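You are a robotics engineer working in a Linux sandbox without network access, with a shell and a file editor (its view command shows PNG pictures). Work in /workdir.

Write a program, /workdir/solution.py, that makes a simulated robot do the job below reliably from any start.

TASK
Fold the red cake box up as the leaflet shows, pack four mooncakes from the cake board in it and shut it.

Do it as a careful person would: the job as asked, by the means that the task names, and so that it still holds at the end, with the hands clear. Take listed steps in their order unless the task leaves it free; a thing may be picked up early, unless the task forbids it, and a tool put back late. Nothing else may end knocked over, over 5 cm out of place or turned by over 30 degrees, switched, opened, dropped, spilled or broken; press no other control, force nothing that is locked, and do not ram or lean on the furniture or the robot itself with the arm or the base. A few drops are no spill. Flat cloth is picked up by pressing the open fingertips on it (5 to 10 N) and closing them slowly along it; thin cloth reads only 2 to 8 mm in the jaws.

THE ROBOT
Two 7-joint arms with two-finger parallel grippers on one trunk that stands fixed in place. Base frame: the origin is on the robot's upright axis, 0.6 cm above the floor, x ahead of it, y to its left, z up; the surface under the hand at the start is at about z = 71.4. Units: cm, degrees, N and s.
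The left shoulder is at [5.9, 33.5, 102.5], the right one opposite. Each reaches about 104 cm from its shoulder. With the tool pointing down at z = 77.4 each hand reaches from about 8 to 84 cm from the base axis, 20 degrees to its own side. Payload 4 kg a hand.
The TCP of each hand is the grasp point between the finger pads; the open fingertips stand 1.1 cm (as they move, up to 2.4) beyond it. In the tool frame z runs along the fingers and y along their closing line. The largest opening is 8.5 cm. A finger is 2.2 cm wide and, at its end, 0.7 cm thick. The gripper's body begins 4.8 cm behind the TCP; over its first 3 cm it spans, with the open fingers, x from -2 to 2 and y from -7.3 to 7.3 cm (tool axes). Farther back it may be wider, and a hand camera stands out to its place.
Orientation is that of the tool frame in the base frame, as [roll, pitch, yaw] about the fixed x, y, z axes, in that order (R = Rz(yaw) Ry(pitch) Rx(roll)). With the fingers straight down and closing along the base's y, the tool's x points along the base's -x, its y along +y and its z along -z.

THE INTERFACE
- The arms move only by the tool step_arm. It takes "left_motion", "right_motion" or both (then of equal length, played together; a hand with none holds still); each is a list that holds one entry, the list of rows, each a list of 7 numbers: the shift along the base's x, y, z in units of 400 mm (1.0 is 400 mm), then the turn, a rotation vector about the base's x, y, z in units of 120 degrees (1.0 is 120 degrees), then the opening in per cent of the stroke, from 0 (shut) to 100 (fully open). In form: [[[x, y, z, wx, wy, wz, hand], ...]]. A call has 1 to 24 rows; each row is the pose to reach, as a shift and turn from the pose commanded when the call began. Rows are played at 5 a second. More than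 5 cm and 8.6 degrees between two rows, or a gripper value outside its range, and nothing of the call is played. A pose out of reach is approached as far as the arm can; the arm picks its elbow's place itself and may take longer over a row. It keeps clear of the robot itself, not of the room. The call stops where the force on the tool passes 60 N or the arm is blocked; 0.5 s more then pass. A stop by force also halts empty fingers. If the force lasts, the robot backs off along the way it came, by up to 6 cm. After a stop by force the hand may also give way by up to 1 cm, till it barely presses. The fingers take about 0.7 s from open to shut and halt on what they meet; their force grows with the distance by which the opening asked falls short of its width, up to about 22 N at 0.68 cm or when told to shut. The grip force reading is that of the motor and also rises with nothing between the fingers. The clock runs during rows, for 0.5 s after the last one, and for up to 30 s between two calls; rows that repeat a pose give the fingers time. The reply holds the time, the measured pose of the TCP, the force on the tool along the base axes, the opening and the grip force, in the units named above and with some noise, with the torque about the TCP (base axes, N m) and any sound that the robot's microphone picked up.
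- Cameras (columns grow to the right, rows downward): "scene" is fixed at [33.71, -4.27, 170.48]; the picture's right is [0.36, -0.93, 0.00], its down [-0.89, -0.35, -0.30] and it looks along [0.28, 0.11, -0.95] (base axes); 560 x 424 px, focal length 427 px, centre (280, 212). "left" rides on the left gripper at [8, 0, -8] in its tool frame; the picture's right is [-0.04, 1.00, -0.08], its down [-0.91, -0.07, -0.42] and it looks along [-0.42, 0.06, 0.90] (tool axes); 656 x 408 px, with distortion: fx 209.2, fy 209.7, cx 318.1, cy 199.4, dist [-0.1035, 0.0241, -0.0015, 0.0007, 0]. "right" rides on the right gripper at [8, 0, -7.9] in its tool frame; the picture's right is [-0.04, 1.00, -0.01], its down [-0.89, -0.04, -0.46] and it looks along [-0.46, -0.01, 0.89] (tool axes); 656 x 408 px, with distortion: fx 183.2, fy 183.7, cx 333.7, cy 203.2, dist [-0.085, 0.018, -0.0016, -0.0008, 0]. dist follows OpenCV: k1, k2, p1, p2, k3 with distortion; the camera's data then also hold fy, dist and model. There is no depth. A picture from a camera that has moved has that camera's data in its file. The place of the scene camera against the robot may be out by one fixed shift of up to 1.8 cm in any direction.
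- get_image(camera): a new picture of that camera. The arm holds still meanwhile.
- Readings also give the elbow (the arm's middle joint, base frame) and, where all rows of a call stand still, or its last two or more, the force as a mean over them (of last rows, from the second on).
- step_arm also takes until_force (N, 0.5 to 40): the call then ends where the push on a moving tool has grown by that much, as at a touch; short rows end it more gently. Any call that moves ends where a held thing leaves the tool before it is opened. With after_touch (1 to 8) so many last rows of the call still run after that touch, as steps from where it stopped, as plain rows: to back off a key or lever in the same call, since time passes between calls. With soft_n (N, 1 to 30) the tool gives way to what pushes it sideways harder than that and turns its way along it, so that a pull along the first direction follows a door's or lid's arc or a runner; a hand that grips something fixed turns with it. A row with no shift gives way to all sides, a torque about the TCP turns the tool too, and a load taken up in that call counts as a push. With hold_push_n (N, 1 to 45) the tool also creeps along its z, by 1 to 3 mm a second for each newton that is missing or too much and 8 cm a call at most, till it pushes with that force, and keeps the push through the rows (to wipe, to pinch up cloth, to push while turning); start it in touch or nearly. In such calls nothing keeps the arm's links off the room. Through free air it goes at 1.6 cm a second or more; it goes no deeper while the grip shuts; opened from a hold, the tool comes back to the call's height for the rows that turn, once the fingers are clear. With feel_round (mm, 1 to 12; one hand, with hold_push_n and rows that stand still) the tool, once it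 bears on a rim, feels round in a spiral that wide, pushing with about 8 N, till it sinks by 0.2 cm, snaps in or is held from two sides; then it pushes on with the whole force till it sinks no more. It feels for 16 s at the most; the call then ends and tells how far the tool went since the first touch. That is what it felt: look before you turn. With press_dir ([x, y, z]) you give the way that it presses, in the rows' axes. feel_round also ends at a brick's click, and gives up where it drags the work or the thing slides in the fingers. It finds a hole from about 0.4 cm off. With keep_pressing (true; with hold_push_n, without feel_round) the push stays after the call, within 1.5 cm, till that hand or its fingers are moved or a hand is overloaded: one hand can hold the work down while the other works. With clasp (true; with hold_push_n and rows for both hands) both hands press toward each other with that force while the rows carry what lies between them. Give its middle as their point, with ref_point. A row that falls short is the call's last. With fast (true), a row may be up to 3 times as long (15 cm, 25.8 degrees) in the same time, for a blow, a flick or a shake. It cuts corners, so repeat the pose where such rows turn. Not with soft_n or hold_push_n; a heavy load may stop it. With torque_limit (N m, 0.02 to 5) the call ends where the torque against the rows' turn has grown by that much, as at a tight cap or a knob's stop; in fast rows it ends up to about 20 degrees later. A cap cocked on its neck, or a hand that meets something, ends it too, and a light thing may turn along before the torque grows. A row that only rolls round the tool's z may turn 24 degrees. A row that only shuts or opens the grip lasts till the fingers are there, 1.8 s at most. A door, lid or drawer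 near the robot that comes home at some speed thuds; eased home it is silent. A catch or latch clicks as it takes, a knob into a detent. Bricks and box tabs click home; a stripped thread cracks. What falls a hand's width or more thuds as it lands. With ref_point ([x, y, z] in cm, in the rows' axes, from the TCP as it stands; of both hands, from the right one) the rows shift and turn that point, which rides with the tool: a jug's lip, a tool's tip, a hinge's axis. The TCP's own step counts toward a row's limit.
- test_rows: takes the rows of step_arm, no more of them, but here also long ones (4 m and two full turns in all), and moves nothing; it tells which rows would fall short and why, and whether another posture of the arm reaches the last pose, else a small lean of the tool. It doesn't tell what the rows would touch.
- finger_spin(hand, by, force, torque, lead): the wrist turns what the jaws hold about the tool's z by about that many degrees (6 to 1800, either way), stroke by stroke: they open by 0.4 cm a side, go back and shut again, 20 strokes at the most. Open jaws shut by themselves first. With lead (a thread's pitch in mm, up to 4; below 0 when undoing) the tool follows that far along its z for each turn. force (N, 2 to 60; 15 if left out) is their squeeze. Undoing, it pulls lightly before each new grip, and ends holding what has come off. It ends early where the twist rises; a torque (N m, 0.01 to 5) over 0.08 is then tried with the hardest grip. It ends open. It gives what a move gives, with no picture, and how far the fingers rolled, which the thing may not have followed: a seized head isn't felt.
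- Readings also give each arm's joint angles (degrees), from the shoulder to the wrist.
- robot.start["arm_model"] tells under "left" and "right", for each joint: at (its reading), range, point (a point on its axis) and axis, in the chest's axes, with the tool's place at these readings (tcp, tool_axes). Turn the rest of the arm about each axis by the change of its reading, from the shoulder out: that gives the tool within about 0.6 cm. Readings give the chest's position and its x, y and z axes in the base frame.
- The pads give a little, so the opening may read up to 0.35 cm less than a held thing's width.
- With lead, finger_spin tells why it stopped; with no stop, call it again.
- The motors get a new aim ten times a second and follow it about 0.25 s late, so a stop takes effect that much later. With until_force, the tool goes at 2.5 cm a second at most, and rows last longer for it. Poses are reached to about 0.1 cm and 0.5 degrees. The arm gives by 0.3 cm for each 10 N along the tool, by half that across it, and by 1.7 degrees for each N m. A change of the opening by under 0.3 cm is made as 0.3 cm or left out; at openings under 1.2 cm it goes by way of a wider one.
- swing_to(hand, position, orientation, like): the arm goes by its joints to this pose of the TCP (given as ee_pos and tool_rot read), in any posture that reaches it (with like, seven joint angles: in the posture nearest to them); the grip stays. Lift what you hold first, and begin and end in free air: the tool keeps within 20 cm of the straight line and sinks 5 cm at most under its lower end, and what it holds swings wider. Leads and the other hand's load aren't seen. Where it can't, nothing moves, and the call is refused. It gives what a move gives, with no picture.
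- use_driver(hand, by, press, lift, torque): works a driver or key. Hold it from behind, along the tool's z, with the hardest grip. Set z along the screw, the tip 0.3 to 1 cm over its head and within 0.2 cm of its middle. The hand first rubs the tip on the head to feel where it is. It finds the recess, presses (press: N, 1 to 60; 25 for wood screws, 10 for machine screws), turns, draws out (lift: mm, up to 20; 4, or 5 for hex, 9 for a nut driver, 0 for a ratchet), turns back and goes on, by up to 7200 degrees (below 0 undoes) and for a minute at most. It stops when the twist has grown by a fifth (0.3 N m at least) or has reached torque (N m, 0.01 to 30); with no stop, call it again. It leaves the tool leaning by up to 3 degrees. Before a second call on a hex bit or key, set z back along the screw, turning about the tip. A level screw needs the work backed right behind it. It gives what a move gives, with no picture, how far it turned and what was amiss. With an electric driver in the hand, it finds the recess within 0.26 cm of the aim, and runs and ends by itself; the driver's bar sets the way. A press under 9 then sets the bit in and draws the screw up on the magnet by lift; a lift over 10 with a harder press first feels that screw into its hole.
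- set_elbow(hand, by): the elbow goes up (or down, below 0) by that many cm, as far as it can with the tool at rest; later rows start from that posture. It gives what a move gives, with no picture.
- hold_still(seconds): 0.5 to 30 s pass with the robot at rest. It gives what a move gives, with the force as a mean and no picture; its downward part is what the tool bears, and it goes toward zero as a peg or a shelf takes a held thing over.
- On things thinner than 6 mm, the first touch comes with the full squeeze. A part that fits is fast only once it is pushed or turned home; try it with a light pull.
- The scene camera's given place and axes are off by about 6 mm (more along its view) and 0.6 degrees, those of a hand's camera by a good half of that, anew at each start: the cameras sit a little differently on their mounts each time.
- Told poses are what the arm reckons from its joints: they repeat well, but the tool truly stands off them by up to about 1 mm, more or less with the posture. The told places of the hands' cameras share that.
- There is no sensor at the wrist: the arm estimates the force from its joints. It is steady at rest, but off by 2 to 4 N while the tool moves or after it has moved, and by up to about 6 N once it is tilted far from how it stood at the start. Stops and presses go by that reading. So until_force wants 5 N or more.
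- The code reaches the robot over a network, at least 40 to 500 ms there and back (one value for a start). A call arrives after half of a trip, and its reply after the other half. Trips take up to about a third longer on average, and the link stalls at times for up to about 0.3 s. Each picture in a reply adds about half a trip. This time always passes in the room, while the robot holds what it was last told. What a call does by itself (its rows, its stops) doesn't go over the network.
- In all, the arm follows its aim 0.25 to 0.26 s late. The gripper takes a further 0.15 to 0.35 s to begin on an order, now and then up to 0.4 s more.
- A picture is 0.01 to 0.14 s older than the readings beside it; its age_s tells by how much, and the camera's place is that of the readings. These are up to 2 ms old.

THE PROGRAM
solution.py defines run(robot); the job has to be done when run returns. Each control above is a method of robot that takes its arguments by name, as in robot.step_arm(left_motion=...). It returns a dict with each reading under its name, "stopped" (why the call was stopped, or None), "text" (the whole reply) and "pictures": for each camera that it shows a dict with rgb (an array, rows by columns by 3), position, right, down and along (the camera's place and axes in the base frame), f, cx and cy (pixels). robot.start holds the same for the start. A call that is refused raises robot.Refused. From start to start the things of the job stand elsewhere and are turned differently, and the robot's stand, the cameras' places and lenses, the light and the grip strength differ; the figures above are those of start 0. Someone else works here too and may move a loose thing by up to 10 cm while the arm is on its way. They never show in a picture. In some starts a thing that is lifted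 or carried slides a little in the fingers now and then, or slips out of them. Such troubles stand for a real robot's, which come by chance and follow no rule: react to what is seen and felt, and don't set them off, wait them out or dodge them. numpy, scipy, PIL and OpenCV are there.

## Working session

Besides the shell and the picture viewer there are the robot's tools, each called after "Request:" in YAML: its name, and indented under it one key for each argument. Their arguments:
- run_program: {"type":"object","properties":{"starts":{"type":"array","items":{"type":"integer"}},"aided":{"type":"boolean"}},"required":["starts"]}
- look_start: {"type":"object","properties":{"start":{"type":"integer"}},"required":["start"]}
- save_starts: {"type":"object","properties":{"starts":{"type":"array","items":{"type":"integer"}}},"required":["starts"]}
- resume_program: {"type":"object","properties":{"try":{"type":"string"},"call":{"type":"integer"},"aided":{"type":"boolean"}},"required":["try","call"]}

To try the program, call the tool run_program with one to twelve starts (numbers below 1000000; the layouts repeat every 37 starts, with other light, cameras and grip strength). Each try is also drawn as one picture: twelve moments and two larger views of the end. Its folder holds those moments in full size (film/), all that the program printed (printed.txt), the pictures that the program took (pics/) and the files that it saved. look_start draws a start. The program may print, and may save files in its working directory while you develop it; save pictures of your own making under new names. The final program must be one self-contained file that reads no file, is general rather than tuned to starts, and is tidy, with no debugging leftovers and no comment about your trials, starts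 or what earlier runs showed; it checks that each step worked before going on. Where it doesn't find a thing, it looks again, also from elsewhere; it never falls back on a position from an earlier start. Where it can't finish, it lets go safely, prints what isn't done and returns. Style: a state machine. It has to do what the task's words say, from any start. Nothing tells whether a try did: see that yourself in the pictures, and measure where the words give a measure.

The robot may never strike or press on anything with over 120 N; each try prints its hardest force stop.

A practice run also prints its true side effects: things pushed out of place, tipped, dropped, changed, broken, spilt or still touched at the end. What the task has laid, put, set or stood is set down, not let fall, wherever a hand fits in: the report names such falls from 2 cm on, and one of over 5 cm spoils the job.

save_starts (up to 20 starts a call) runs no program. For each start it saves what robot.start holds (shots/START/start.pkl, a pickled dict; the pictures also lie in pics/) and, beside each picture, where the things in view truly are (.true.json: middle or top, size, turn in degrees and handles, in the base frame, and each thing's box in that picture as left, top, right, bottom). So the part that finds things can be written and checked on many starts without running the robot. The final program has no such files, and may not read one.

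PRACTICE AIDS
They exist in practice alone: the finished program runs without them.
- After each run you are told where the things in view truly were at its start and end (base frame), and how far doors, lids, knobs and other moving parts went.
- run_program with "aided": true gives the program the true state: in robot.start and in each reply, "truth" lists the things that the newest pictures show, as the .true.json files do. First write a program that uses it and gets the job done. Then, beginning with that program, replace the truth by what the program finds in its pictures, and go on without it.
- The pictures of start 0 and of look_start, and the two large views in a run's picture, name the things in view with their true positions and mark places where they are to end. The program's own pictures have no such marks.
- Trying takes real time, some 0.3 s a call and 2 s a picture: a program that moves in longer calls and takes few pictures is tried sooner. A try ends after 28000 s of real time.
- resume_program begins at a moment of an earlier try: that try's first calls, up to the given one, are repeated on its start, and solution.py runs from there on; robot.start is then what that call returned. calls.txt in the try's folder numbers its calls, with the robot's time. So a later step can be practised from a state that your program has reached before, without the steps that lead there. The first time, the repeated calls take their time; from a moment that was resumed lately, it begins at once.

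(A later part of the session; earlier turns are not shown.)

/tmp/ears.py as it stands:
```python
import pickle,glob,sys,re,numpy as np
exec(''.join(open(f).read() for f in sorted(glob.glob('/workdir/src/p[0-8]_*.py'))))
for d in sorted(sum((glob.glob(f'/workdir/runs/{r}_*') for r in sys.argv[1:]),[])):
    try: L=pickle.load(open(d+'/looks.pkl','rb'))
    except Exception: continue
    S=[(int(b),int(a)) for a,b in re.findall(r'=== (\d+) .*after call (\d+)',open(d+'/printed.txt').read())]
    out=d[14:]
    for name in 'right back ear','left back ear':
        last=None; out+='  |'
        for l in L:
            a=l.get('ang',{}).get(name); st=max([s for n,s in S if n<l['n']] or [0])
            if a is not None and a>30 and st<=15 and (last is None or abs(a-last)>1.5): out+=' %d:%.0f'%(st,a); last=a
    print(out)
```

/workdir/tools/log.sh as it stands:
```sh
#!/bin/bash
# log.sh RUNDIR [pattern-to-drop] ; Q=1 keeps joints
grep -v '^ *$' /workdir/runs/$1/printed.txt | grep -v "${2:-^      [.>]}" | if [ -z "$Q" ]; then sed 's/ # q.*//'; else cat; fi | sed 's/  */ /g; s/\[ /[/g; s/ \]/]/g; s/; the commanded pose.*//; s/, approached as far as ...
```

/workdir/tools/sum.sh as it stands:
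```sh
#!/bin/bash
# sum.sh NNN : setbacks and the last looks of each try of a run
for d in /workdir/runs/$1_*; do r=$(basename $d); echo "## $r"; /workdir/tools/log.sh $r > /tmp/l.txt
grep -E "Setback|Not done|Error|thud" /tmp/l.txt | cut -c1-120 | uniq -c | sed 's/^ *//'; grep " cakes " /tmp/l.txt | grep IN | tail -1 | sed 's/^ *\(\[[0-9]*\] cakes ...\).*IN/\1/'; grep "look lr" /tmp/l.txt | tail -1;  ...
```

Request:
run_program:
  starts: [107,93,96,117,119,132,133,130]
  aided: true

```text
start 107: the program ran to its end; ended at 1277 s after 701 calls; force stops 0; side effects: none; picture: runs/083_start107/film.png
truly, at the start (base frame, cm): red cake box middle [48.4, 5.7, 71.7], turned -88.0 degrees; mooncake middle [49.7, -16.3, 74.1], turned 116.0 degrees; red cake box inside top [48.5, 5.7, 71.8], turned -88.0 degrees; mooncake middle [58.5, -15.6, 74.1], turned -158.0 degrees; mooncake middle [49.7, -29.2, 74.1], turned 38.0 degrees; mooncake middle [56.2, -25.2, 74.1], turned -35.0 degrees; red cake box left side middle [48.1, 15.5, 71.7], turned to 0.0 degrees (shut 90.0, open 0.0); red cake box left back ear middle [58.4, 15.7, 71.7], turned to 0.0 degrees (shut 90.0, open 0.0); red cake box back wall middle [58.7, 6.0, 71.7], turned to -0.0 degrees (shut 90.0, open 0.0); red cake box left lid wing middle [68.5, 15.1, 71.7], turned to 0.0 degrees (shut 90.0, open 0.0); red cake box right side middle [48.6, -4.1, 71.7], turned to 0.0 degrees (shut 90.0, open 0.0); red cake box right back ear middle [58.9, -3.8, 71.7], turned to 0.0 degrees (shut 90.0, open 0.0); red cake box lid middle [68.5, 6.2, 71.7], turned to 0.0 degrees (shut 90.0, open 0.0); red cake box left front ear middle [37.6, 15.2, 71.7], turned to -0.0 degrees (shut 90.0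, open 0.0); red cake box front wall middle [38.0, 5.4, 71.7], turned to -0.0 degrees (shut 90.0, open 0.0); red cake box wall top middle [35.6, 5.3, 71.7], turned to -0.0 degrees (shut 90.0, open 0.0)
truly, at the end (base frame, cm): red cake box middle [51.2, 9.0, 71.7], turned -91.0 degrees; red cake box inside top [51.4, 9.0, 71.8], turned -91.0 degrees; red cake box right lid wing middle [51.6, 1.9, 74.3], turned to 93.0 degrees (shut 90.0, open 0.0); red cake box right side middle [51.1, 1.4, 73.8], turned to 91.3 degrees (shut 90.0, open 0.0); red cake box left lid wing middle [51.7, 16.1, 74.3], turned to 91.9 degrees (shut 90.0, open 0.0); red cake box left side middle [51.3, 16.6, 73.8], turned to 89.9 degrees (shut 90.0, open 0.0); cake board middle [53.7, -22.5, 72.1], turned 101.0 degrees; red cake box lid middle [51.9, 9.0, 76.0], turned to 92.9 degrees (shut 90.0, open 0.0); red cake box wall top middle [43.4, 9.1, 76.0], turned to 89.9 degrees (shut 90.0, open 0.0); red cake box lid flap middle [44.2, 9.1, 74.3], turned to 86.5 degrees (shut 90.0, open 0.0); red cake box front wall middle [43.0, 9.1, 73.8], turned to 89.3 degrees (shut 90.0, open 0.0); red cake box back wall middle [59.5, 8.9, 73.8], turned to 87.0 degrees (shut 90.0, open 0.0)
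truly, parts that move: red cake box left side turns from 90 (shut) to 0 (open) degrees: 0 at the start, 0 to 152.8 on the way, 89.9 at the end; red cake box left back ear turns from 90 (shut) to 0 (open) degrees: 0 at the start, -52.4 to 159.6 on the way, 89.3 at the end; red cake box back wall turns from 90 (shut) to 0 (open) degrees: -0 at the start, -0.2 to 90.7 on the way, 87 at the end; red cake box left lid wing turns from 90 (shut) to 0 (open) degrees: 0 at the start, 0 to 159.8 on the way, 91.9 at the end; red cake box right side turns from 90 (shut) to 0 (open) degrees: 0 at the start, 0 to 158.5 on the way, 91.3 at the end; red cake box right back ear turns from 90 (shut) to 0 (open) degrees: 0 at the start, -71.6 to 162.2 on the way, 89.4 at the end; red cake box lid turns from 90 (shut) to 0 (open) degrees: 0 at the start, -0.8 to 92.9 on the way, 92.9 at the end; red cake box left front ear turns from 90 (shut) to 0 (open) degrees: -0 at the start, -52.4 to 160.6 on the way, 89.5 at the end

start 93: the program ran to its end; ended at 1259 s after 655 calls; force stops 0; side effects: none; picture: runs/083_start93/film.png
truly, at the start (base frame, cm): red cake box middle [50.7, 28.6, 71.2], turned -40.0 degrees; mooncake middle [60.1, -12.8, 73.5], turned -153.0 degrees; red cake box inside top [50.8, 28.8, 71.3], turned -40.0 degrees; mooncake middle [53.3, 1.6, 73.5], turned -74.0 degrees; mooncake middle [59.5, -4.2, 73.5], turned 59.0 degrees; mooncake middle [49.9, -8.4, 73.5], turned 18.0 degrees; red cake box right side middle [58.2, 22.3, 71.2], turned to 0.0 degrees (shut 90.0, open 0.0); red cake box front wall middle [44.0, 20.8, 71.2], turned to -0.0 degrees (shut 90.0, open 0.0); red cake box right front ear middle [51.3, 14.3,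 71.2], turned to -0.0 degrees (shut 90.0, open 0.0); red cake box back wall middle [57.3, 36.5, 71.2], turned to -0.0 degrees (shut 90.0, open 0.0); red cake box right back ear middle [64.8, 30.2, 71.2], turned to 0.0 degrees (shut 90.0, open 0.0); cake board middle [56.0, -5.8, 71.6], turned -103.0 degrees; red cake box wall top middle [42.4, 18.9, 71.2], turned to -0.0 degrees (shut 90.0, open 0.0); red cake box left side middle [43.2, 35.0, 71.2], turned to 0.0 degrees (shut 90.0, open 0.0); red cake box inner wall middle [40.8, 17.0, 71.2], turned to 0.0 degrees (shut 90.0, open 0.0); red cake box left front ear middle [36.4, 26.9, 71.2], turned to -0.0 degrees (shut 90.0, open 0.0)
truly, at the end (base frame, cm): red cake box middle [45.2, 18.6, 71.2], turned -95.0 degrees; red cake box inside top [45.4, 18.6, 71.3], turned -95.0 degrees; red cake box right lid wing middle [44.9, 11.5, 73.7], turned to 91.2 degrees (shut 90.0, open 0.0); red cake box right side middle [44.5, 11.0, 73.3], turned to 89.2 degrees (shut 90.0, open 0.0); red cake box left side middle [45.9, 26.3, 73.3], turned to 90.0 degrees (shut 90.0, open 0.0); red cake box left lid wing middle [46.2, 25.7, 73.7], turned to 92.2 degrees (shut 90.0, open 0.0); cake board middle [56.0, -5.8, 71.6], turned -103.0 degrees; red cake box left front ear middle [37.8, 24.3, 73.3], turned to 89.5 degrees (shut 90.0, open 0.0); red cake box lid middle [45.8, 18.6, 75.4], turned to 93.0 degrees (shut 90.0, open 0.0); red cake box wall top middle [37.4, 19.4, 75.5], turned to 88.0 degrees (shut 90.0, open 0.0); red cake box lid flap middle [38.2, 19.3, 73.5], turned to 86.7 degrees (shut 90.0, open 0.0); red cake box inner wall middle [37.8, 19.3, 73.4], turned to 91.0 degrees (shut 90.0, open 0.0); red cake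 box front wall middle [37.0, 19.4, 73.3], turned to 89.3 degrees (shut 90.0, open 0.0); red cake box back wall middle [53.4, 17.9, 73.3], turned to 87.9 degrees (shut 90.0, open 0.0); cake box leaflet middle [87.8, 33.1, 84.3], turned -90.0 degrees
truly, parts that move: red cake box right side turns from 90 (shut) to 0 (open) degrees: 0 at the start, 0 to 153.4 on the way, 89.2 at the end; red cake box front wall turns from 90 (shut) to 0 (open) degrees: -0 at the start, -0 to 90.7 on the way, 89.3 at the end; red cake box right front ear turns from 90 (shut) to 0 (open) degrees: -0 at the start, -54.6 to 159.7 on the way, 89.5 at the end; red cake box back wall turns from 90 (shut) to 0 (open) degrees: -0 at the start, -0.6 to 90.6 on the way, 87.9 at the end; red cake box right back ear turns from 90 (shut) to 0 (open) degrees: 0 at the start, -54.6 to 159 on the way, 89.4 at the end; red cake box wall top turns from 90 (shut) to 0 (open) degrees: -0 at the start, -0 to 91.9 on the way, 88 at the end; red cake box left side turns from 90 (shut) to 0 (open) degrees: 0 at the start, 0 to 150.6 on the way, 90 at the end; red cake box inner wall turns from 90 (shut) to 0 (open) degrees: 0 at the start, 0 to 134.4 on the way, 91 at the end

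start 96: the program ran to its end; ended at 1056 s after 630 calls; force stops 0; side effects: none; picture: runs/083_start96/film.png
truly, at the start (base frame, cm): red cake box middle [42.4, 16.8, 72.7], turned -63.0 degrees; mooncake middle [59.0, -12.9, 75.0], turned -167.0 degrees; red cake box inside top [42.5, 16.8, 72.8], turned -63.0 degrees; mooncake middle [47.4, -21.2, 75.0], turned 109.0 degrees; mooncake middle [58.8, -21.7, 75.0], turned -94.0 degrees; mooncake middle [50.2, -11.3, 75.0], turned 164.0 degrees; cake board middle [53.5, -16.4, 73.1], turned -92.0 degrees; red cake box back wall middle [51.6, 21.4, 72.7], turned to -0.0 degrees (shut 90.0, open 0.0); red cake box right back ear middle [55.9, 12.7, 72.7], turned to 0.0 degrees (shut 90.0, open 0.0); red cake box left back ear middle [47.1, 30.1, 72.7], turned to 0.0 degrees (shut 90.0, open 0.0); red cake box lid middle [60.3, 25.8, 72.7], turned to 0.0 degrees (shut 90.0, open 0.0); red cake box right side middle [46.8, 8.0, 72.7], turned to 0.0 degrees (shut 90.0, open 0.0); red cake box left side middle [37.9, 25.5, 72.7], turned to 0.0 degrees (shut 90.0, open 0.0); red cake box right lid wing middle [64.6, 18.1, 72.7], turned to 0.0 degrees (shut 90.0, open 0.0); red cake box left lid wing middle [56.6, 33.9, 72.7], turned to 0.0 degrees (shut 90.0, open 0.0); red cake box front wall middle [33.1, 12.1, 72.7], turned to -0.0 degrees (shut 90.0, open 0.0)
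truly, at the end (base frame, cm): red cake box middle [44.7, 11.5, 72.7], turned -79.0 degrees; red cake box inside top [44.9, 11.5, 72.8], turned -79.0 degrees; red cake box left lid wing middle [43.7, 18.6, 75.2], turned to 92.9 degrees (shut 90.0, open 0.0); red cake box left side middle [43.2, 19.0, 74.8], turned to 90.0 degrees (shut 90.0, open 0.0); red cake box right side middle [46.2, 4.0, 74.8], turned to 89.4 degrees (shut 90.0, open 0.0); red cake box right lid wing middle [46.6, 4.6, 75.2], turned to 92.1 degrees (shut 90.0, open 0.0); cake board middle [53.5, -16.4, 73.1], turned -92.0 degrees; red cake box lid middle [45.4, 11.7, 76.9], turned to 93.5 degrees (shut 90.0, open 0.0); red cake box wall top middle [37.0, 10.0, 77.0], turned to 90.5 degrees (shut 90.0, open 0.0); red cake box lid flap middle [37.8, 10.1, 75.1], turned to 86.0 degrees (shut 90.0, open 0.0); red cake box inner wall middle [37.4, 10.0, 74.8], turned to 88.5 degrees (shut 90.0, open 0.0); red cake box front wall middle [36.7, 9.9, 74.8], turned to 89.3 degrees (shut 90.0, open 0.0); red cake box back wall middle [52.8, 13.1, 74.8], turned to 87.1 degrees (shut 90.0, open 0.0)
truly, parts that move: red cake box back wall turns from 90 (shut) to 0 (open) degrees: -0 at the start, -0.5 to 90.6 on the way, 87.1 at the end; red cake box right back ear turns from 90 (shut) to 0 (open) degrees: 0 at the start, -58.2 to 160 on the way, 89.3 at the end; red cake box left back ear turns from 90 (shut) to 0 (open) degrees: 0 at the start, -53.8 to 159 on the way, 89.3 at the end; red cake box lid turns from 90 (shut) to 0 (open) degrees: 0 at the start, -0.9 to 93.5 on the way, 93.5 at the end; red cake box right side turns from 90 (shut) to 0 (open) degrees: 0 at the start, 0 to 154.5 on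 the way, 89.4 at the end; red cake box left side turns from 90 (shut) to 0 (open) degrees: 0 at the start, 0 to 153.1 on the way, 90 at the end; red cake box right lid wing turns from 90 (shut) to 0 (open) degrees: 0 at the start, 0 to 159.6 on the way, 92.1 at the end; red cake box left lid wing turns from 90 (shut) to 0 (open) degrees: 0 at the start, 0 to 160.4 on the way, 92.9 at the end

start 117: the program ran to its end; ended at 1239 s after 721 calls; force stops 0; side effects: none; picture: runs/083_start117/film.png
truly, at the start (base frame, cm): red cake box middle [41.6, 7.5, 73.0], turned -85.0 degrees; mooncake middle [47.8, -14.3, 75.3], turned -154.0 degrees; red cake box inside top [41.7, 7.5, 73.2], turned -85.0 degrees; mooncake middle [45.4, -22.1, 75.3], turned 77.0 degrees; mooncake middle [54.1, -25.5, 75.3], turned -159.0 degrees; mooncake middle [56.1, -18.9, 75.3], turned -130.0 degrees; red cake box back wall middle [51.9, 8.4, 73.0], turned to -0.0 degrees (shut 90.0, open 0.0); red cake box left side middle [40.8, 17.3, 73.0], turned to 0.0 degrees (shut 90.0, open 0.0); red cake box left back ear middle [51.0, 18.1, 73.0], turned to 0.0 degrees (shut 90.0, open 0.0); cake board middle [51.4, -20.3, 73.5], turned -97.0 degrees; red cake box right side middle [42.4, -2.3, 73.0], turned to 0.0 degrees (shut 90.0, open 0.0); red cake box right back ear middle [52.6, -1.4, 73.0], turned to 0.0 degrees (shut 90.0, open 0.0); red cake box front wall middle [31.3, 6.7, 73.0], turned to -0.0 degrees (shut 90.0, open 0.0); red cake box wall top middle [28.8, 6.4, 73.0], turned to -0.0 degrees (shut 90.0, open 0.0); red cake box left front ear middle [30.3, 16.4, 73.0], turned to -0.0 degrees (shut 90.0, open 0.0); red cake box lid middle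 [61.6, 9.2, 73.0], turned to 0.0 degrees (shut 90.0, open 0.0)
truly, at the end (base frame, cm): red cake box inside top [48.9, 10.1, 73.2], turned -89.0 degrees; red cake box left side middle [48.6, 17.7, 75.2], turned to 91.2 degrees (shut 90.0, open 0.0); red cake box left lid wing middle [49.0, 17.2, 75.5], turned to 92.8 degrees (shut 90.0, open 0.0); red cake box right side middle [48.9, 2.4, 75.2], turned to 90.5 degrees (shut 90.0, open 0.0); red cake box right lid wing middle [49.4, 2.9, 75.5], turned to 92.1 degrees (shut 90.0, open 0.0); cake board middle [51.4, -20.3, 73.5], turned -97.0 degrees; red cake box left front ear middle [40.8, 14.8, 75.1], turned to 89.6 degrees (shut 90.0, open 0.0); red cake box lid middle [49.4, 10.1, 77.1], turned to 94.1 degrees (shut 90.0, open 0.0); red cake box wall top middle [40.9, 9.9, 77.3], turned to 85.9 degrees (shut 90.0, open 0.0); red cake box lid flap middle [41.7, 9.9, 75.3], turned to 85.4 degrees (shut 90.0, open 0.0); red cake box inner wall middle [41.3, 9.9, 75.2], turned to 93.1 degrees (shut 90.0, open 0.0); red cake box front wall middle [40.5, 9.9, 75.2], turned to 89.3 degrees (shut 90.0, open 0.0); red cake box back wall middle [57.0, 10.2, 75.2], turned to 87.1 degrees (shut 90.0, open 0.0); cake box leaflet middle [89.9, -7.2, 86.1], turned -96.0 degrees
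truly, parts that move: red cake box back wall turns from 90 (shut) to 0 (open) degrees: -0 at the start, -0.5 to 90.6 on the way, 87.1 at the end; red cake box left side turns from 90 (shut) to 0 (open) degrees: 0 at the start, 0 to 157.3 on the way, 91.2 at the end; red cake box left back ear turns from 90 (shut) to 0 (open) degrees: 0 at the start, -67.5 to 160.4 on the way, 89.4 at the end; red cake box right side turns from 90 (shut) to 0 (open) degrees: 0 at the start, 0 to 156 on the way, 90.5 at the end; red cake box right back ear turns from 90 (shut) to 0 (open) degrees: 0 at the start, -63.1 to 161 on the way, 89.4 at the end; red cake box front wall turns from 90 (shut) to 0 (open) degrees: -0 at the start, -0.1 to 90.8 on the way, 89.3 at the end; red cake box wall top turns from 90 (shut) to 0 (open) degrees: -0 at the start, -0 to 89.8 on the way, 85.9 at the end; red cake box left front ear turns from 90 (shut) to 0 (open) degrees: -0 at the start, -67.6 to 159.1 on the way, 89.6 at the end

start 119: the program ran to its end; ended at 1236 s after 679 calls; force stops 0; side effects: none; picture: runs/083_start119/film.png
truly, at the start (base frame, cm): red cake box middle [60.1, 16.4, 71.2], turned 52.0 degrees; mooncake middle [57.5, -14.3, 73.4], turned -166.0 degrees; red cake box inside top [60.0, 16.5, 71.3], turned 52.0 degrees; mooncake middle [65.0, -9.2, 73.4], turned -103.0 degrees; mooncake middle [62.5, -22.0, 73.4], turned -177.0 degrees; mooncake middle [70.4, -16.8, 73.4], turned -155.0 degrees; red cake box left side middle [54.1, 8.7, 71.2], turned to 0.0 degrees (shut 90.0, open 0.0); red cake box left back ear middle [46.0, 15.0, 71.2], turned to 0.0 degrees (shut 90.0, open 0.0); red cake box back wall middle [52.0, 22.8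, 71.2], turned to -0.0 degrees (shut 90.0, open 0.0); red cake box left front ear middle [62.4, 2.2, 71.2], turned to -0.0 degrees (shut 90.0, open 0.0); red cake box left lid wing middle [38.6, 22.0, 71.2], turned to 0.0 degrees (shut 90.0, open 0.0); red cake box front wall middle [68.3, 10.0, 71.2], turned to -0.0 degrees (shut 90.0, open 0.0); red cake box lid middle [44.2, 28.8, 71.2], turned to 0.0 degrees (shut 90.0, open 0.0); red cake box right side middle [66.2, 24.1, 71.2], turned to 0.0 degrees (shut 90.0, open 0.0); red cake box right back ear middle [58.1, 30.4, 71.2], turned to 0.0 degrees (shut 90.0, open 0.0); red cake box wall top middle [70.2, 8.5, 71.2], turned to -0.0 degrees (shut 90.0, open 0.0)
truly, at the end (base frame, cm): red cake box middle [50.1, 7.0, 71.2], turned -85.0 degrees; red cake box inside top [50.3, 7.0, 71.3], turned -85.0 degrees; red cake box left lid wing middle [50.0, 14.1, 73.8], turned to 92.7 degrees (shut 90.0, open 0.0); red cake box left side middle [49.5, 14.6, 73.3], turned to 90.2 degrees (shut 90.0, open 0.0); red cake box right lid wing middle [51.1, -0.1, 73.8], turned to 90.5 degrees (shut 90.0, open 0.0); red cake box right side middle [50.8, -0.6, 73.3], turned to 89.1 degrees (shut 90.0, open 0.0); red cake box right front ear middle [42.7, 1.4, 73.4], turned to 89.5 degrees (shut 90.0, open 0.0); cake board middle [63.9, -16.0, 71.6], turned 18.0 degrees; red cake box lid middle [50.8, 7.1, 75.4], turned to 92.7 degrees (shut 90.0, open 0.0); red cake box wall top middle [42.3, 6.4, 75.5], turned to 85.6 degrees (shut 90.0, open 0.0); red cake box lid flap middle [43.1, 6.5, 73.7], turned to 86.9 degrees (shut 90.0, open 0.0); red cake box inner wall middle [42.7, 6.4, 73.4], turned to 93.4 degrees (shut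 90.0, open 0.0); red cake box front wall middle [42.0, 6.4, 73.3], turned to 89.3 degrees (shut 90.0, open 0.0); red cake box back wall middle [58.4, 7.7, 73.3], turned to 87.6 degrees (shut 90.0, open 0.0)
truly, parts that move: red cake box left side turns from 90 (shut) to 0 (open) degrees: 0 at the start, 0 to 153.8 on the way, 90.2 at the end; red cake box left back ear turns from 90 (shut) to 0 (open) degrees: 0 at the start, -55.9 to 160.2 on the way, 89.4 at the end; red cake box back wall turns from 90 (shut) to 0 (open) degrees: -0 at the start, -1 to 90.6 on the way, 87.6 at the end; red cake box left front ear turns from 90 (shut) to 0 (open) degrees: -0 at the start, -55.9 to 158.9 on the way, 89.5 at the end; red cake box left lid wing turns from 90 (shut) to 0 (open) degrees: 0 at the start, 0 to 159.8 on the way, 92.7 at the end; red cake box front wall turns from 90 (shut) to 0 (open) degrees: -0 at the start, -0 to 90.7 on the way, 89.3 at the end; red cake box lid turns from 90 (shut) to 0 (open) degrees: 0 at the start, -0.9 to 92.7 on the way, 92.7 at the end; red cake box right side turns from 90 (shut) to 0 (open) degrees: 0 at the start, 0 to 149.2 on the way, 89.1 at the end

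start 132: the program ran to its end; ended at 1092 s after 648 calls; force stops 0; side effects: none; picture: runs/083_start132/film.png
truly, at the start (base frame, cm): red cake box middle [53.5, 0.3, 71.7], turned -69.0 degrees; mooncake middle [49.8, -31.0, 74.1], turned 31.0 degrees; red cake box inside top [53.7, 0.4, 71.8], turned -69.0 degrees; mooncake middle [47.7, -20.6, 74.1], turned 11.0 degrees; mooncake middle [59.9, -28.0, 74.1], turned -124.0 degrees; mooncake middle [57.5, -21.7, 74.1], turned -175.0 degrees; cake board middle [54.2, -24.3, 72.1], turned -88.0 degrees; red cake box left side middle [50.0, 9.5, 71.7], turned to 0.0 degrees (shut 90.0, open 0.0); red cake box left front ear middle [40.2, 5.7, 71.7], turned to -0.0 degrees (shut 90.0, open 0.0); red cake box front wall middle [43.9, -3.4, 71.7], turned to -0.0 degrees (shut 90.0, open 0.0); red cake box wall top middle [41.6, -4.3, 71.7], turned to -0.0 degrees (shut 90.0, open 0.0); red cake box inner wall middle [39.3, -5.2, 71.7], turned to 0.0 degrees (shut 90.0, open 0.0); red cake box left back ear middle [59.5, 13.2, 71.7], turned to 0.0 degrees (shut 90.0, open 0.0); red cake box back wall middle [63.1, 4.1, 71.7], turned to -0.0 degrees (shut 90.0, open 0.0); red cake box right side middle [57.0, -8.8, 71.7], turned to 0.0 degrees (shut 90.0, open 0.0); red cake box right front ear middle [47.2, -12.6, 71.7], turned to -0.0 degrees (shut 90.0, open 0.0)
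truly, at the end (base frame, cm): red cake box middle [52.7, 7.1, 71.7], turned -89.0 degrees; red cake box inside top [52.8, 7.1, 71.8], turned -89.0 degrees; red cake box left lid wing middle [52.8, 14.2, 74.3], turned to 92.1 degrees (shut 90.0, open 0.0); red cake box left side middle [52.5, 14.7, 73.8], turned to 90.4 degrees (shut 90.0, open 0.0); red cake box right lid wing middle [53.0, -0.1, 74.3], turned to 91.1 degrees (shut 90.0, open 0.0); red cake box right side middle [52.8, -0.6, 73.8], turned to 89.0 degrees (shut 90.0, open 0.0); cake board middle [54.2, -24.3, 72.1], turned -88.0 degrees; red cake box right front ear middle [44.9, 2.0, 73.9], turned to 89.5 degrees (shut 90.0, open 0.0); red cake box lid middle [53.2, 7.1, 75.9], turned to 90.5 degrees (shut 90.0, open 0.0); red cake box wall top middle [44.8, 7.0, 76.0], turned to 86.6 degrees (shut 90.0, open 0.0); red cake box lid flap middle [45.5, 7.0, 74.2], turned to 89.6 degrees (shut 90.0, open 0.0); red cake box inner wall middle [45.2, 7.0, 73.9], turned to 92.4 degrees (shut 90.0, open 0.0); red cake box front wall middle [44.5, 7.0, 73.8], turned to 89.3 degrees (shut 90.0, open 0.0); red cake box back wall middle [60.8, 7.2, 73.8], turned to 89.7 degrees (shut 90.0, open 0.0)
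truly, parts that move: red cake box left side turns from 90 (shut) to 0 (open) degrees: 0 at the start, 0 to 155.8 on the way, 90.4 at the end; red cake box left front ear turns from 90 (shut) to 0 (open) degrees: -0 at the start, -62.9 to 157.5 on the way, 89.6 at the end; red cake box front wall turns from 90 (shut) to 0 (open) degrees: -0 at the start, -0.1 to 90.7 on the way, 89.3 at the end; red cake box wall top turns from 90 (shut) to 0 (open) degrees: -0 at the start, -0 to 90.2 on the way, 86.6 at the end; red cake box inner wall turns from 90 (shut) to 0 (open) degrees: 0 at the start, 0 to 136.4 on the way, 92.4 at the end; red cake box left back ear turns from 90 (shut) to 0 (open) degrees: 0 at the start, -62.8 to 158 on the way, 89.5 at the end; red cake box back wall turns from 90 (shut) to 0 (open) degrees: -0 at the start, -0.8 to 90.6 on the way, 89.7 at the end; red cake box right side turns from 90 (shut) to 0 (open) degrees: 0 at the start, 0 to 153.1 on the way, 89 at the end

start 133: the program ran to its end; ended at 1169 s after 656 calls; force stops 0; side effects: none; picture: runs/083_start133/film.png
truly, at the start (base frame, cm): red cake box middle [42.4, 16.8, 72.7], turned -63.0 degrees; mooncake middle [59.0, -12.9, 75.0], turned -167.0 degrees; red cake box inside top [42.5, 16.8, 72.8], turned -63.0 degrees; mooncake middle [47.4, -21.2, 75.0], turned 109.0 degrees; mooncake middle [58.8, -21.7, 75.0], turned -94.0 degrees; mooncake middle [50.2, -11.3, 75.0], turned 164.0 degrees; cake board middle [53.5, -16.4, 73.1], turned -92.0 degrees; red cake box right back ear middle [55.9, 12.7, 72.7], turned to 0.0 degrees (shut 90.0, open 0.0); red cake box back wall middle [51.6, 21.4, 72.7], turned to -0.0 degrees (shut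 90.0, open 0.0); red cake box right side middle [46.8, 8.0, 72.7], turned to 0.0 degrees (shut 90.0, open 0.0); red cake box right lid wing middle [64.6, 18.1, 72.7], turned to 0.0 degrees (shut 90.0, open 0.0); red cake box lid middle [60.3, 25.8, 72.7], turned to 0.0 degrees (shut 90.0, open 0.0); red cake box left back ear middle [47.1, 30.1, 72.7], turned to 0.0 degrees (shut 90.0, open 0.0); red cake box left side middle [37.9, 25.5, 72.7], turned to 0.0 degrees (shut 90.0, open 0.0); red cake box left lid wing middle [56.6, 33.9, 72.7], turned to 0.0 degrees (shut 90.0, open 0.0); red cake box right front ear middle [37.4, 3.3, 72.7], turned to -0.0 degrees (shut 90.0, open 0.0)
truly, at the end (base frame, cm): red cake box middle [46.0, 12.6, 72.7], turned -79.0 degrees; red cake box inside top [46.2, 12.6, 72.8], turned -79.0 degrees; red cake box left lid wing middle [45.1, 19.6, 75.3], turned to 92.5 degrees (shut 90.0, open 0.0); red cake box left side middle [44.6, 20.1, 74.8], turned to 90.1 degrees (shut 90.0, open 0.0); red cake box right side middle [47.4, 5.0, 74.8], turned to 89.5 degrees (shut 90.0, open 0.0); red cake box right lid wing middle [47.8, 5.6, 75.3], turned to 90.3 degrees (shut 90.0, open 0.0); cake board middle [53.5, -16.4, 73.1], turned -92.0 degrees; red cake box wall top middle [38.3, 11.1, 77.0], turned to 85.6 degrees (shut 90.0, open 0.0); red cake box lid middle [46.7, 12.7, 76.9], turned to 93.2 degrees (shut 90.0, open 0.0); red cake box lid flap middle [39.1, 11.3, 75.2], turned to 86.2 degrees (shut 90.0, open 0.0); red cake box inner wall middle [38.7, 11.2, 74.9], turned to 93.4 degrees (shut 90.0, open 0.0); red cake box front wall middle [38.0, 11.0, 74.8], turned to 89.3 degrees (shut 90.0, open 0.0); red cake box back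 wall middle [54.1, 14.1, 74.8], turned to 87.1 degrees (shut 90.0, open 0.0); cake box leaflet middle [87.4, 4.7, 85.8], turned -97.0 degrees
truly, parts that move: red cake box right back ear turns from 90 (shut) to 0 (open) degrees: 0 at the start, -58.7 to 159.3 on the way, 89.3 at the end; red cake box back wall turns from 90 (shut) to 0 (open) degrees: -0 at the start, -0.3 to 90.6 on the way, 87.1 at the end; red cake box right side turns from 90 (shut) to 0 (open) degrees: 0 at the start, 0 to 154.6 on the way, 89.5 at the end; red cake box right lid wing turns from 90 (shut) to 0 (open) degrees: 0 at the start, 0 to 156.2 on the way, 90.3 at the end; red cake box lid turns from 90 (shut) to 0 (open) degrees: 0 at the start, -0.9 to 93.2 on the way, 93.2 at the end; red cake box left back ear turns from 90 (shut) to 0 (open) degrees: 0 at the start, -51.9 to 159.8 on the way, 89.3 at the end; red cake box left side turns from 90 (shut) to 0 (open) degrees: 0 at the start, 0 to 152.6 on the way, 90.1 at the end; red cake box left lid wing turns from 90 (shut) to 0 (open) degrees: 0 at the start, 0 to 159.5 on the way, 92.5 at the end

start 130: the program ran to its end; ended at 486 s after 262 calls; force stops 0; side effects: none; picture: runs/083_start130/film.png
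truly, at the start (base frame, cm): red cake box middle [50.7, 28.6, 71.2], turned -40.0 degrees; mooncake middle [60.1, -12.8, 73.5], turned -153.0 degrees; red cake box inside top [50.8, 28.8, 71.3], turned -40.0 degrees; mooncake middle [53.3, 1.6, 73.5], turned -74.0 degrees; mooncake middle [59.5, -4.2, 73.5], turned 59.0 degrees; mooncake middle [49.9, -8.4, 73.5], turned 18.0 degrees; cake board middle [56.0, -5.8, 71.6], turned -103.0 degrees; red cake box front wall middle [44.0, 20.8, 71.2], turned to -0.0 degrees (shut 90.0, open 0.0); red cake box wall top middle [42.4, 18.9, 71.2], turned to -0.0 degrees (shut 90.0, open 0.0); red cake box right front ear middle [51.3, 14.3, 71.2], turned to -0.0 degrees (shut 90.0, open 0.0); red cake box right side middle [58.2, 22.3, 71.2], turned to 0.0 degrees (shut 90.0, open 0.0); red cake box inner wall middle [40.8, 17.0, 71.2], turned to 0.0 degrees (shut 90.0, open 0.0); red cake box left front ear middle [36.4, 26.9, 71.2], turned to -0.0 degrees (shut 90.0, open 0.0); red cake box left side middle [43.2, 35.0, 71.2], turned to 0.0 degrees (shut 90.0, open 0.0); red cake box back wall middle [57.3, 36.5, 71.2], turned to -0.0 degrees (shut 90.0, open 0.0); red cake box right back ear middle [64.8, 30.2, 71.2], turned to 0.0 degrees (shut 90.0, open 0.0)
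truly, at the end (base frame, cm): red cake box middle [45.9, 5.3, 73.5], turned -22.0 degrees; mooncake middle [60.1, -12.8, 73.5], turned -153.0 degrees; red cake box inside top [45.9, 5.5, 73.6], turned -22.0 degrees; mooncake middle [53.3, 1.6, 73.5], turned -74.0 degrees; mooncake middle [59.5, -4.2, 73.5], turned 59.0 degrees; mooncake middle [49.9, -8.4, 73.5], turned 18.0 degrees; red cake box inner wall middle [41.4, -2.6, 78.0], turned to 75.8 degrees (shut 90.0, open 0.0); red cake box right side middle [52.3, 2.6, 77.4], turned to 87.4 degrees (shut 90.0, open 0.0); red cake box right front ear middle [46.9, -3.7, 76.8], turned to 88.6 degrees (shut 90.0, open 0.0); red cake box wall top middle [40.9, -4.4, 76.9], turned to 31.1 degrees (shut 90.0, open 0.0); red cake box front wall middle [41.9, -3.3, 75.0], turned to 51.9 degrees (shut 90.0, open 0.0); red cake box right back ear middle [53.1, 10.8, 77.0], turned to 89.6 degrees (shut 90.0, open 0.0); red cake box left front ear middle [37.6, 0.1, 74.5], turned to 88.2 degrees (shut 90.0, open 0.0); red cake box lid flap middle [57.0, 32.6, 73.7], turned to 0.8 degrees (shut 90.0, open 0.0); red cake box left side middle [38.3, 8.4, 73.7], turned to 83.1 degrees (shut 90.0, open 0.0); cake board middle [56.0, -5.8, 71.6], turned -103.0 degrees
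truly, parts that move: red cake box front wall turns from 90 (shut) to 0 (open) degrees: -0 at the start, -0 to 91 on the way, 51.9 at the end; red cake box wall top turns from 90 (shut) to 0 (open) degrees: -0 at the start, -0 to 57.3 on the way, 31.1 at the end; red cake box right front ear turns from 90 (shut) to 0 (open) degrees: -0 at the start, -50.7 to 157.5 on the way, 88.6 at the end; red cake box right side turns from 90 (shut) to 0 (open) degrees: 0 at the start, 0 to 152.3 on the way, 87.4 at the end; red cake box inner wall turns from 90 (shut) to 0 (open) degrees: 0 at the start, 0 to 129.2 on the way, 75.8 at the end; red cake box left front ear turns from 90 (shut) to 0 (open) degrees: -0 at the start, -24 to 158.6 on the way, 88.2 at the end; red cake box left side turns from 90 (shut) to 0 (open) degrees: 0 at the start, 0 to 144.7 on the way, 83.1 at the end; red cake box back wall turns from 90 (shut) to 0 (open) degrees: -0 at the start, -0.1 to 1.9 on the way, 1.9 at the end
```

```bash
cd /workdir; W=300 tools/sum.sh 083 | head -50; python3 /tmp/ears.py 083
```

```text
## 083_start107
[673] cakes 4/4 [-2.9 3.5 1.7] [3.5 3.5 1.7] [-2.8 -3. 1.7] [3.6 -3. 1.7]
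 [701] look lr [51.3 9. -91.7] err [-0.08 0.13] -0.9 ag [0.91 0.81] ba=84/nan li=95/93 fl=90/nan 
## 083_start117
[693] cakes 4/4 [-3.2 3.5 1.6] [3.1 3.5 1.6] [-3.2 -3. 1.6] [3.2 -3. 1.6]
 [721] look lr [48.6 10. -88.6] err [0.07 -0.12] 0.3 ag [0.94 0.95] ba=85/nan li=95/94 fl=90/nan 
## 083_start119
1 Setback at "pack the cakes": it slipped out of the fingers
[652] cakes 4/4 [-3.1 3.5 1.6] [3.2 3.5 1.6] [-3.3 -3. 1.6] [3.2 -3. 1.6]
 [679] look lr [50. 6.9 -85.6] err [0.05 -0.1] -0.5 ag [0.98 0.91] ba=84/nan li=95/93 fl=90/nan 
## 083_start130
1 Setback at "roll the inner wall in": a pose is out of reach
4 Setback at "roll the inner wall in": the box does not look as it should
1 Not done: roll the inner wall in; make room for the lid; raise the lid; fold the left wing in; fold the right wing in; f
 [260] look lr [47. 19. -61.6] err [-11.54 7.49] -39.3 ag [0.04 0.08 0.11 0.26 0.3 0.38] fr=48/52 ri=3/31 in=40/76 TILT 14
## 083_start132
[620] cakes 4/4 [-3.4 3.7 1.7] [3.1 3.6 1.7] [-3.3 -3. 1.7] [3. -2.7 1.7]
 [648] look lr [52.5 7. -88.8] err [0.08 -0.13] 0.1 ag [0.97 0.92] ba=85/nan li=94/90 fl=90/nan 
## 083_start133
[629] cakes 4/4 [-3.2 3.5 1.6] [3.2 3.5 1.6] [-3.2 -2.8 1.6] [2.9 -2.8 1.6]
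 [656] look lr [46. 12.6 -79.4] err [-0.05 -0.04] 0.1 ag [0.95 0.97] ba=84/nan li=96/93 fl=90/nan 
## 083_start93
1 Setback at "shut the lid": the lid does not go down
[604] cakes 4/4 [-3.2 4.4 1.6] [3.2 4. 1.6] [-3.4 -2.3 1.6] [3.1 -2.5 1.6]
 [655] look lr [45.1 18.6 -94.9] err [0.03 -0.13] 0.3 ag [0.92 0.92] ba=82/nan li=97/93 fl=90/nan 
## 083_start96
[603] cakes 4/4 [-3.3 3.5 1.6] [3.2 3.4 1.6] [-3.4 -2.7 1.6] [3.2 -3. 1.6]
 [630] look lr [44.6 11.4 -78.3] err [0.08 -0.07] 0.3 ag [0.98 0.94] ba=84/nan li=95/94 fl=90/nan 
083_start107  | 7:93  | 9:91 12:87 14:90
083_start117  | 7:92  | 9:91
083_start119  | 7:90  | 9:92
083_start130  | 7:90  | 9:91
083_start132  | 7:91  | 9:90
083_start133  | 7:91  | 9:91
083_start93  | 7:92  | 9:91
083_start96  | 7:91  | 9:90
```

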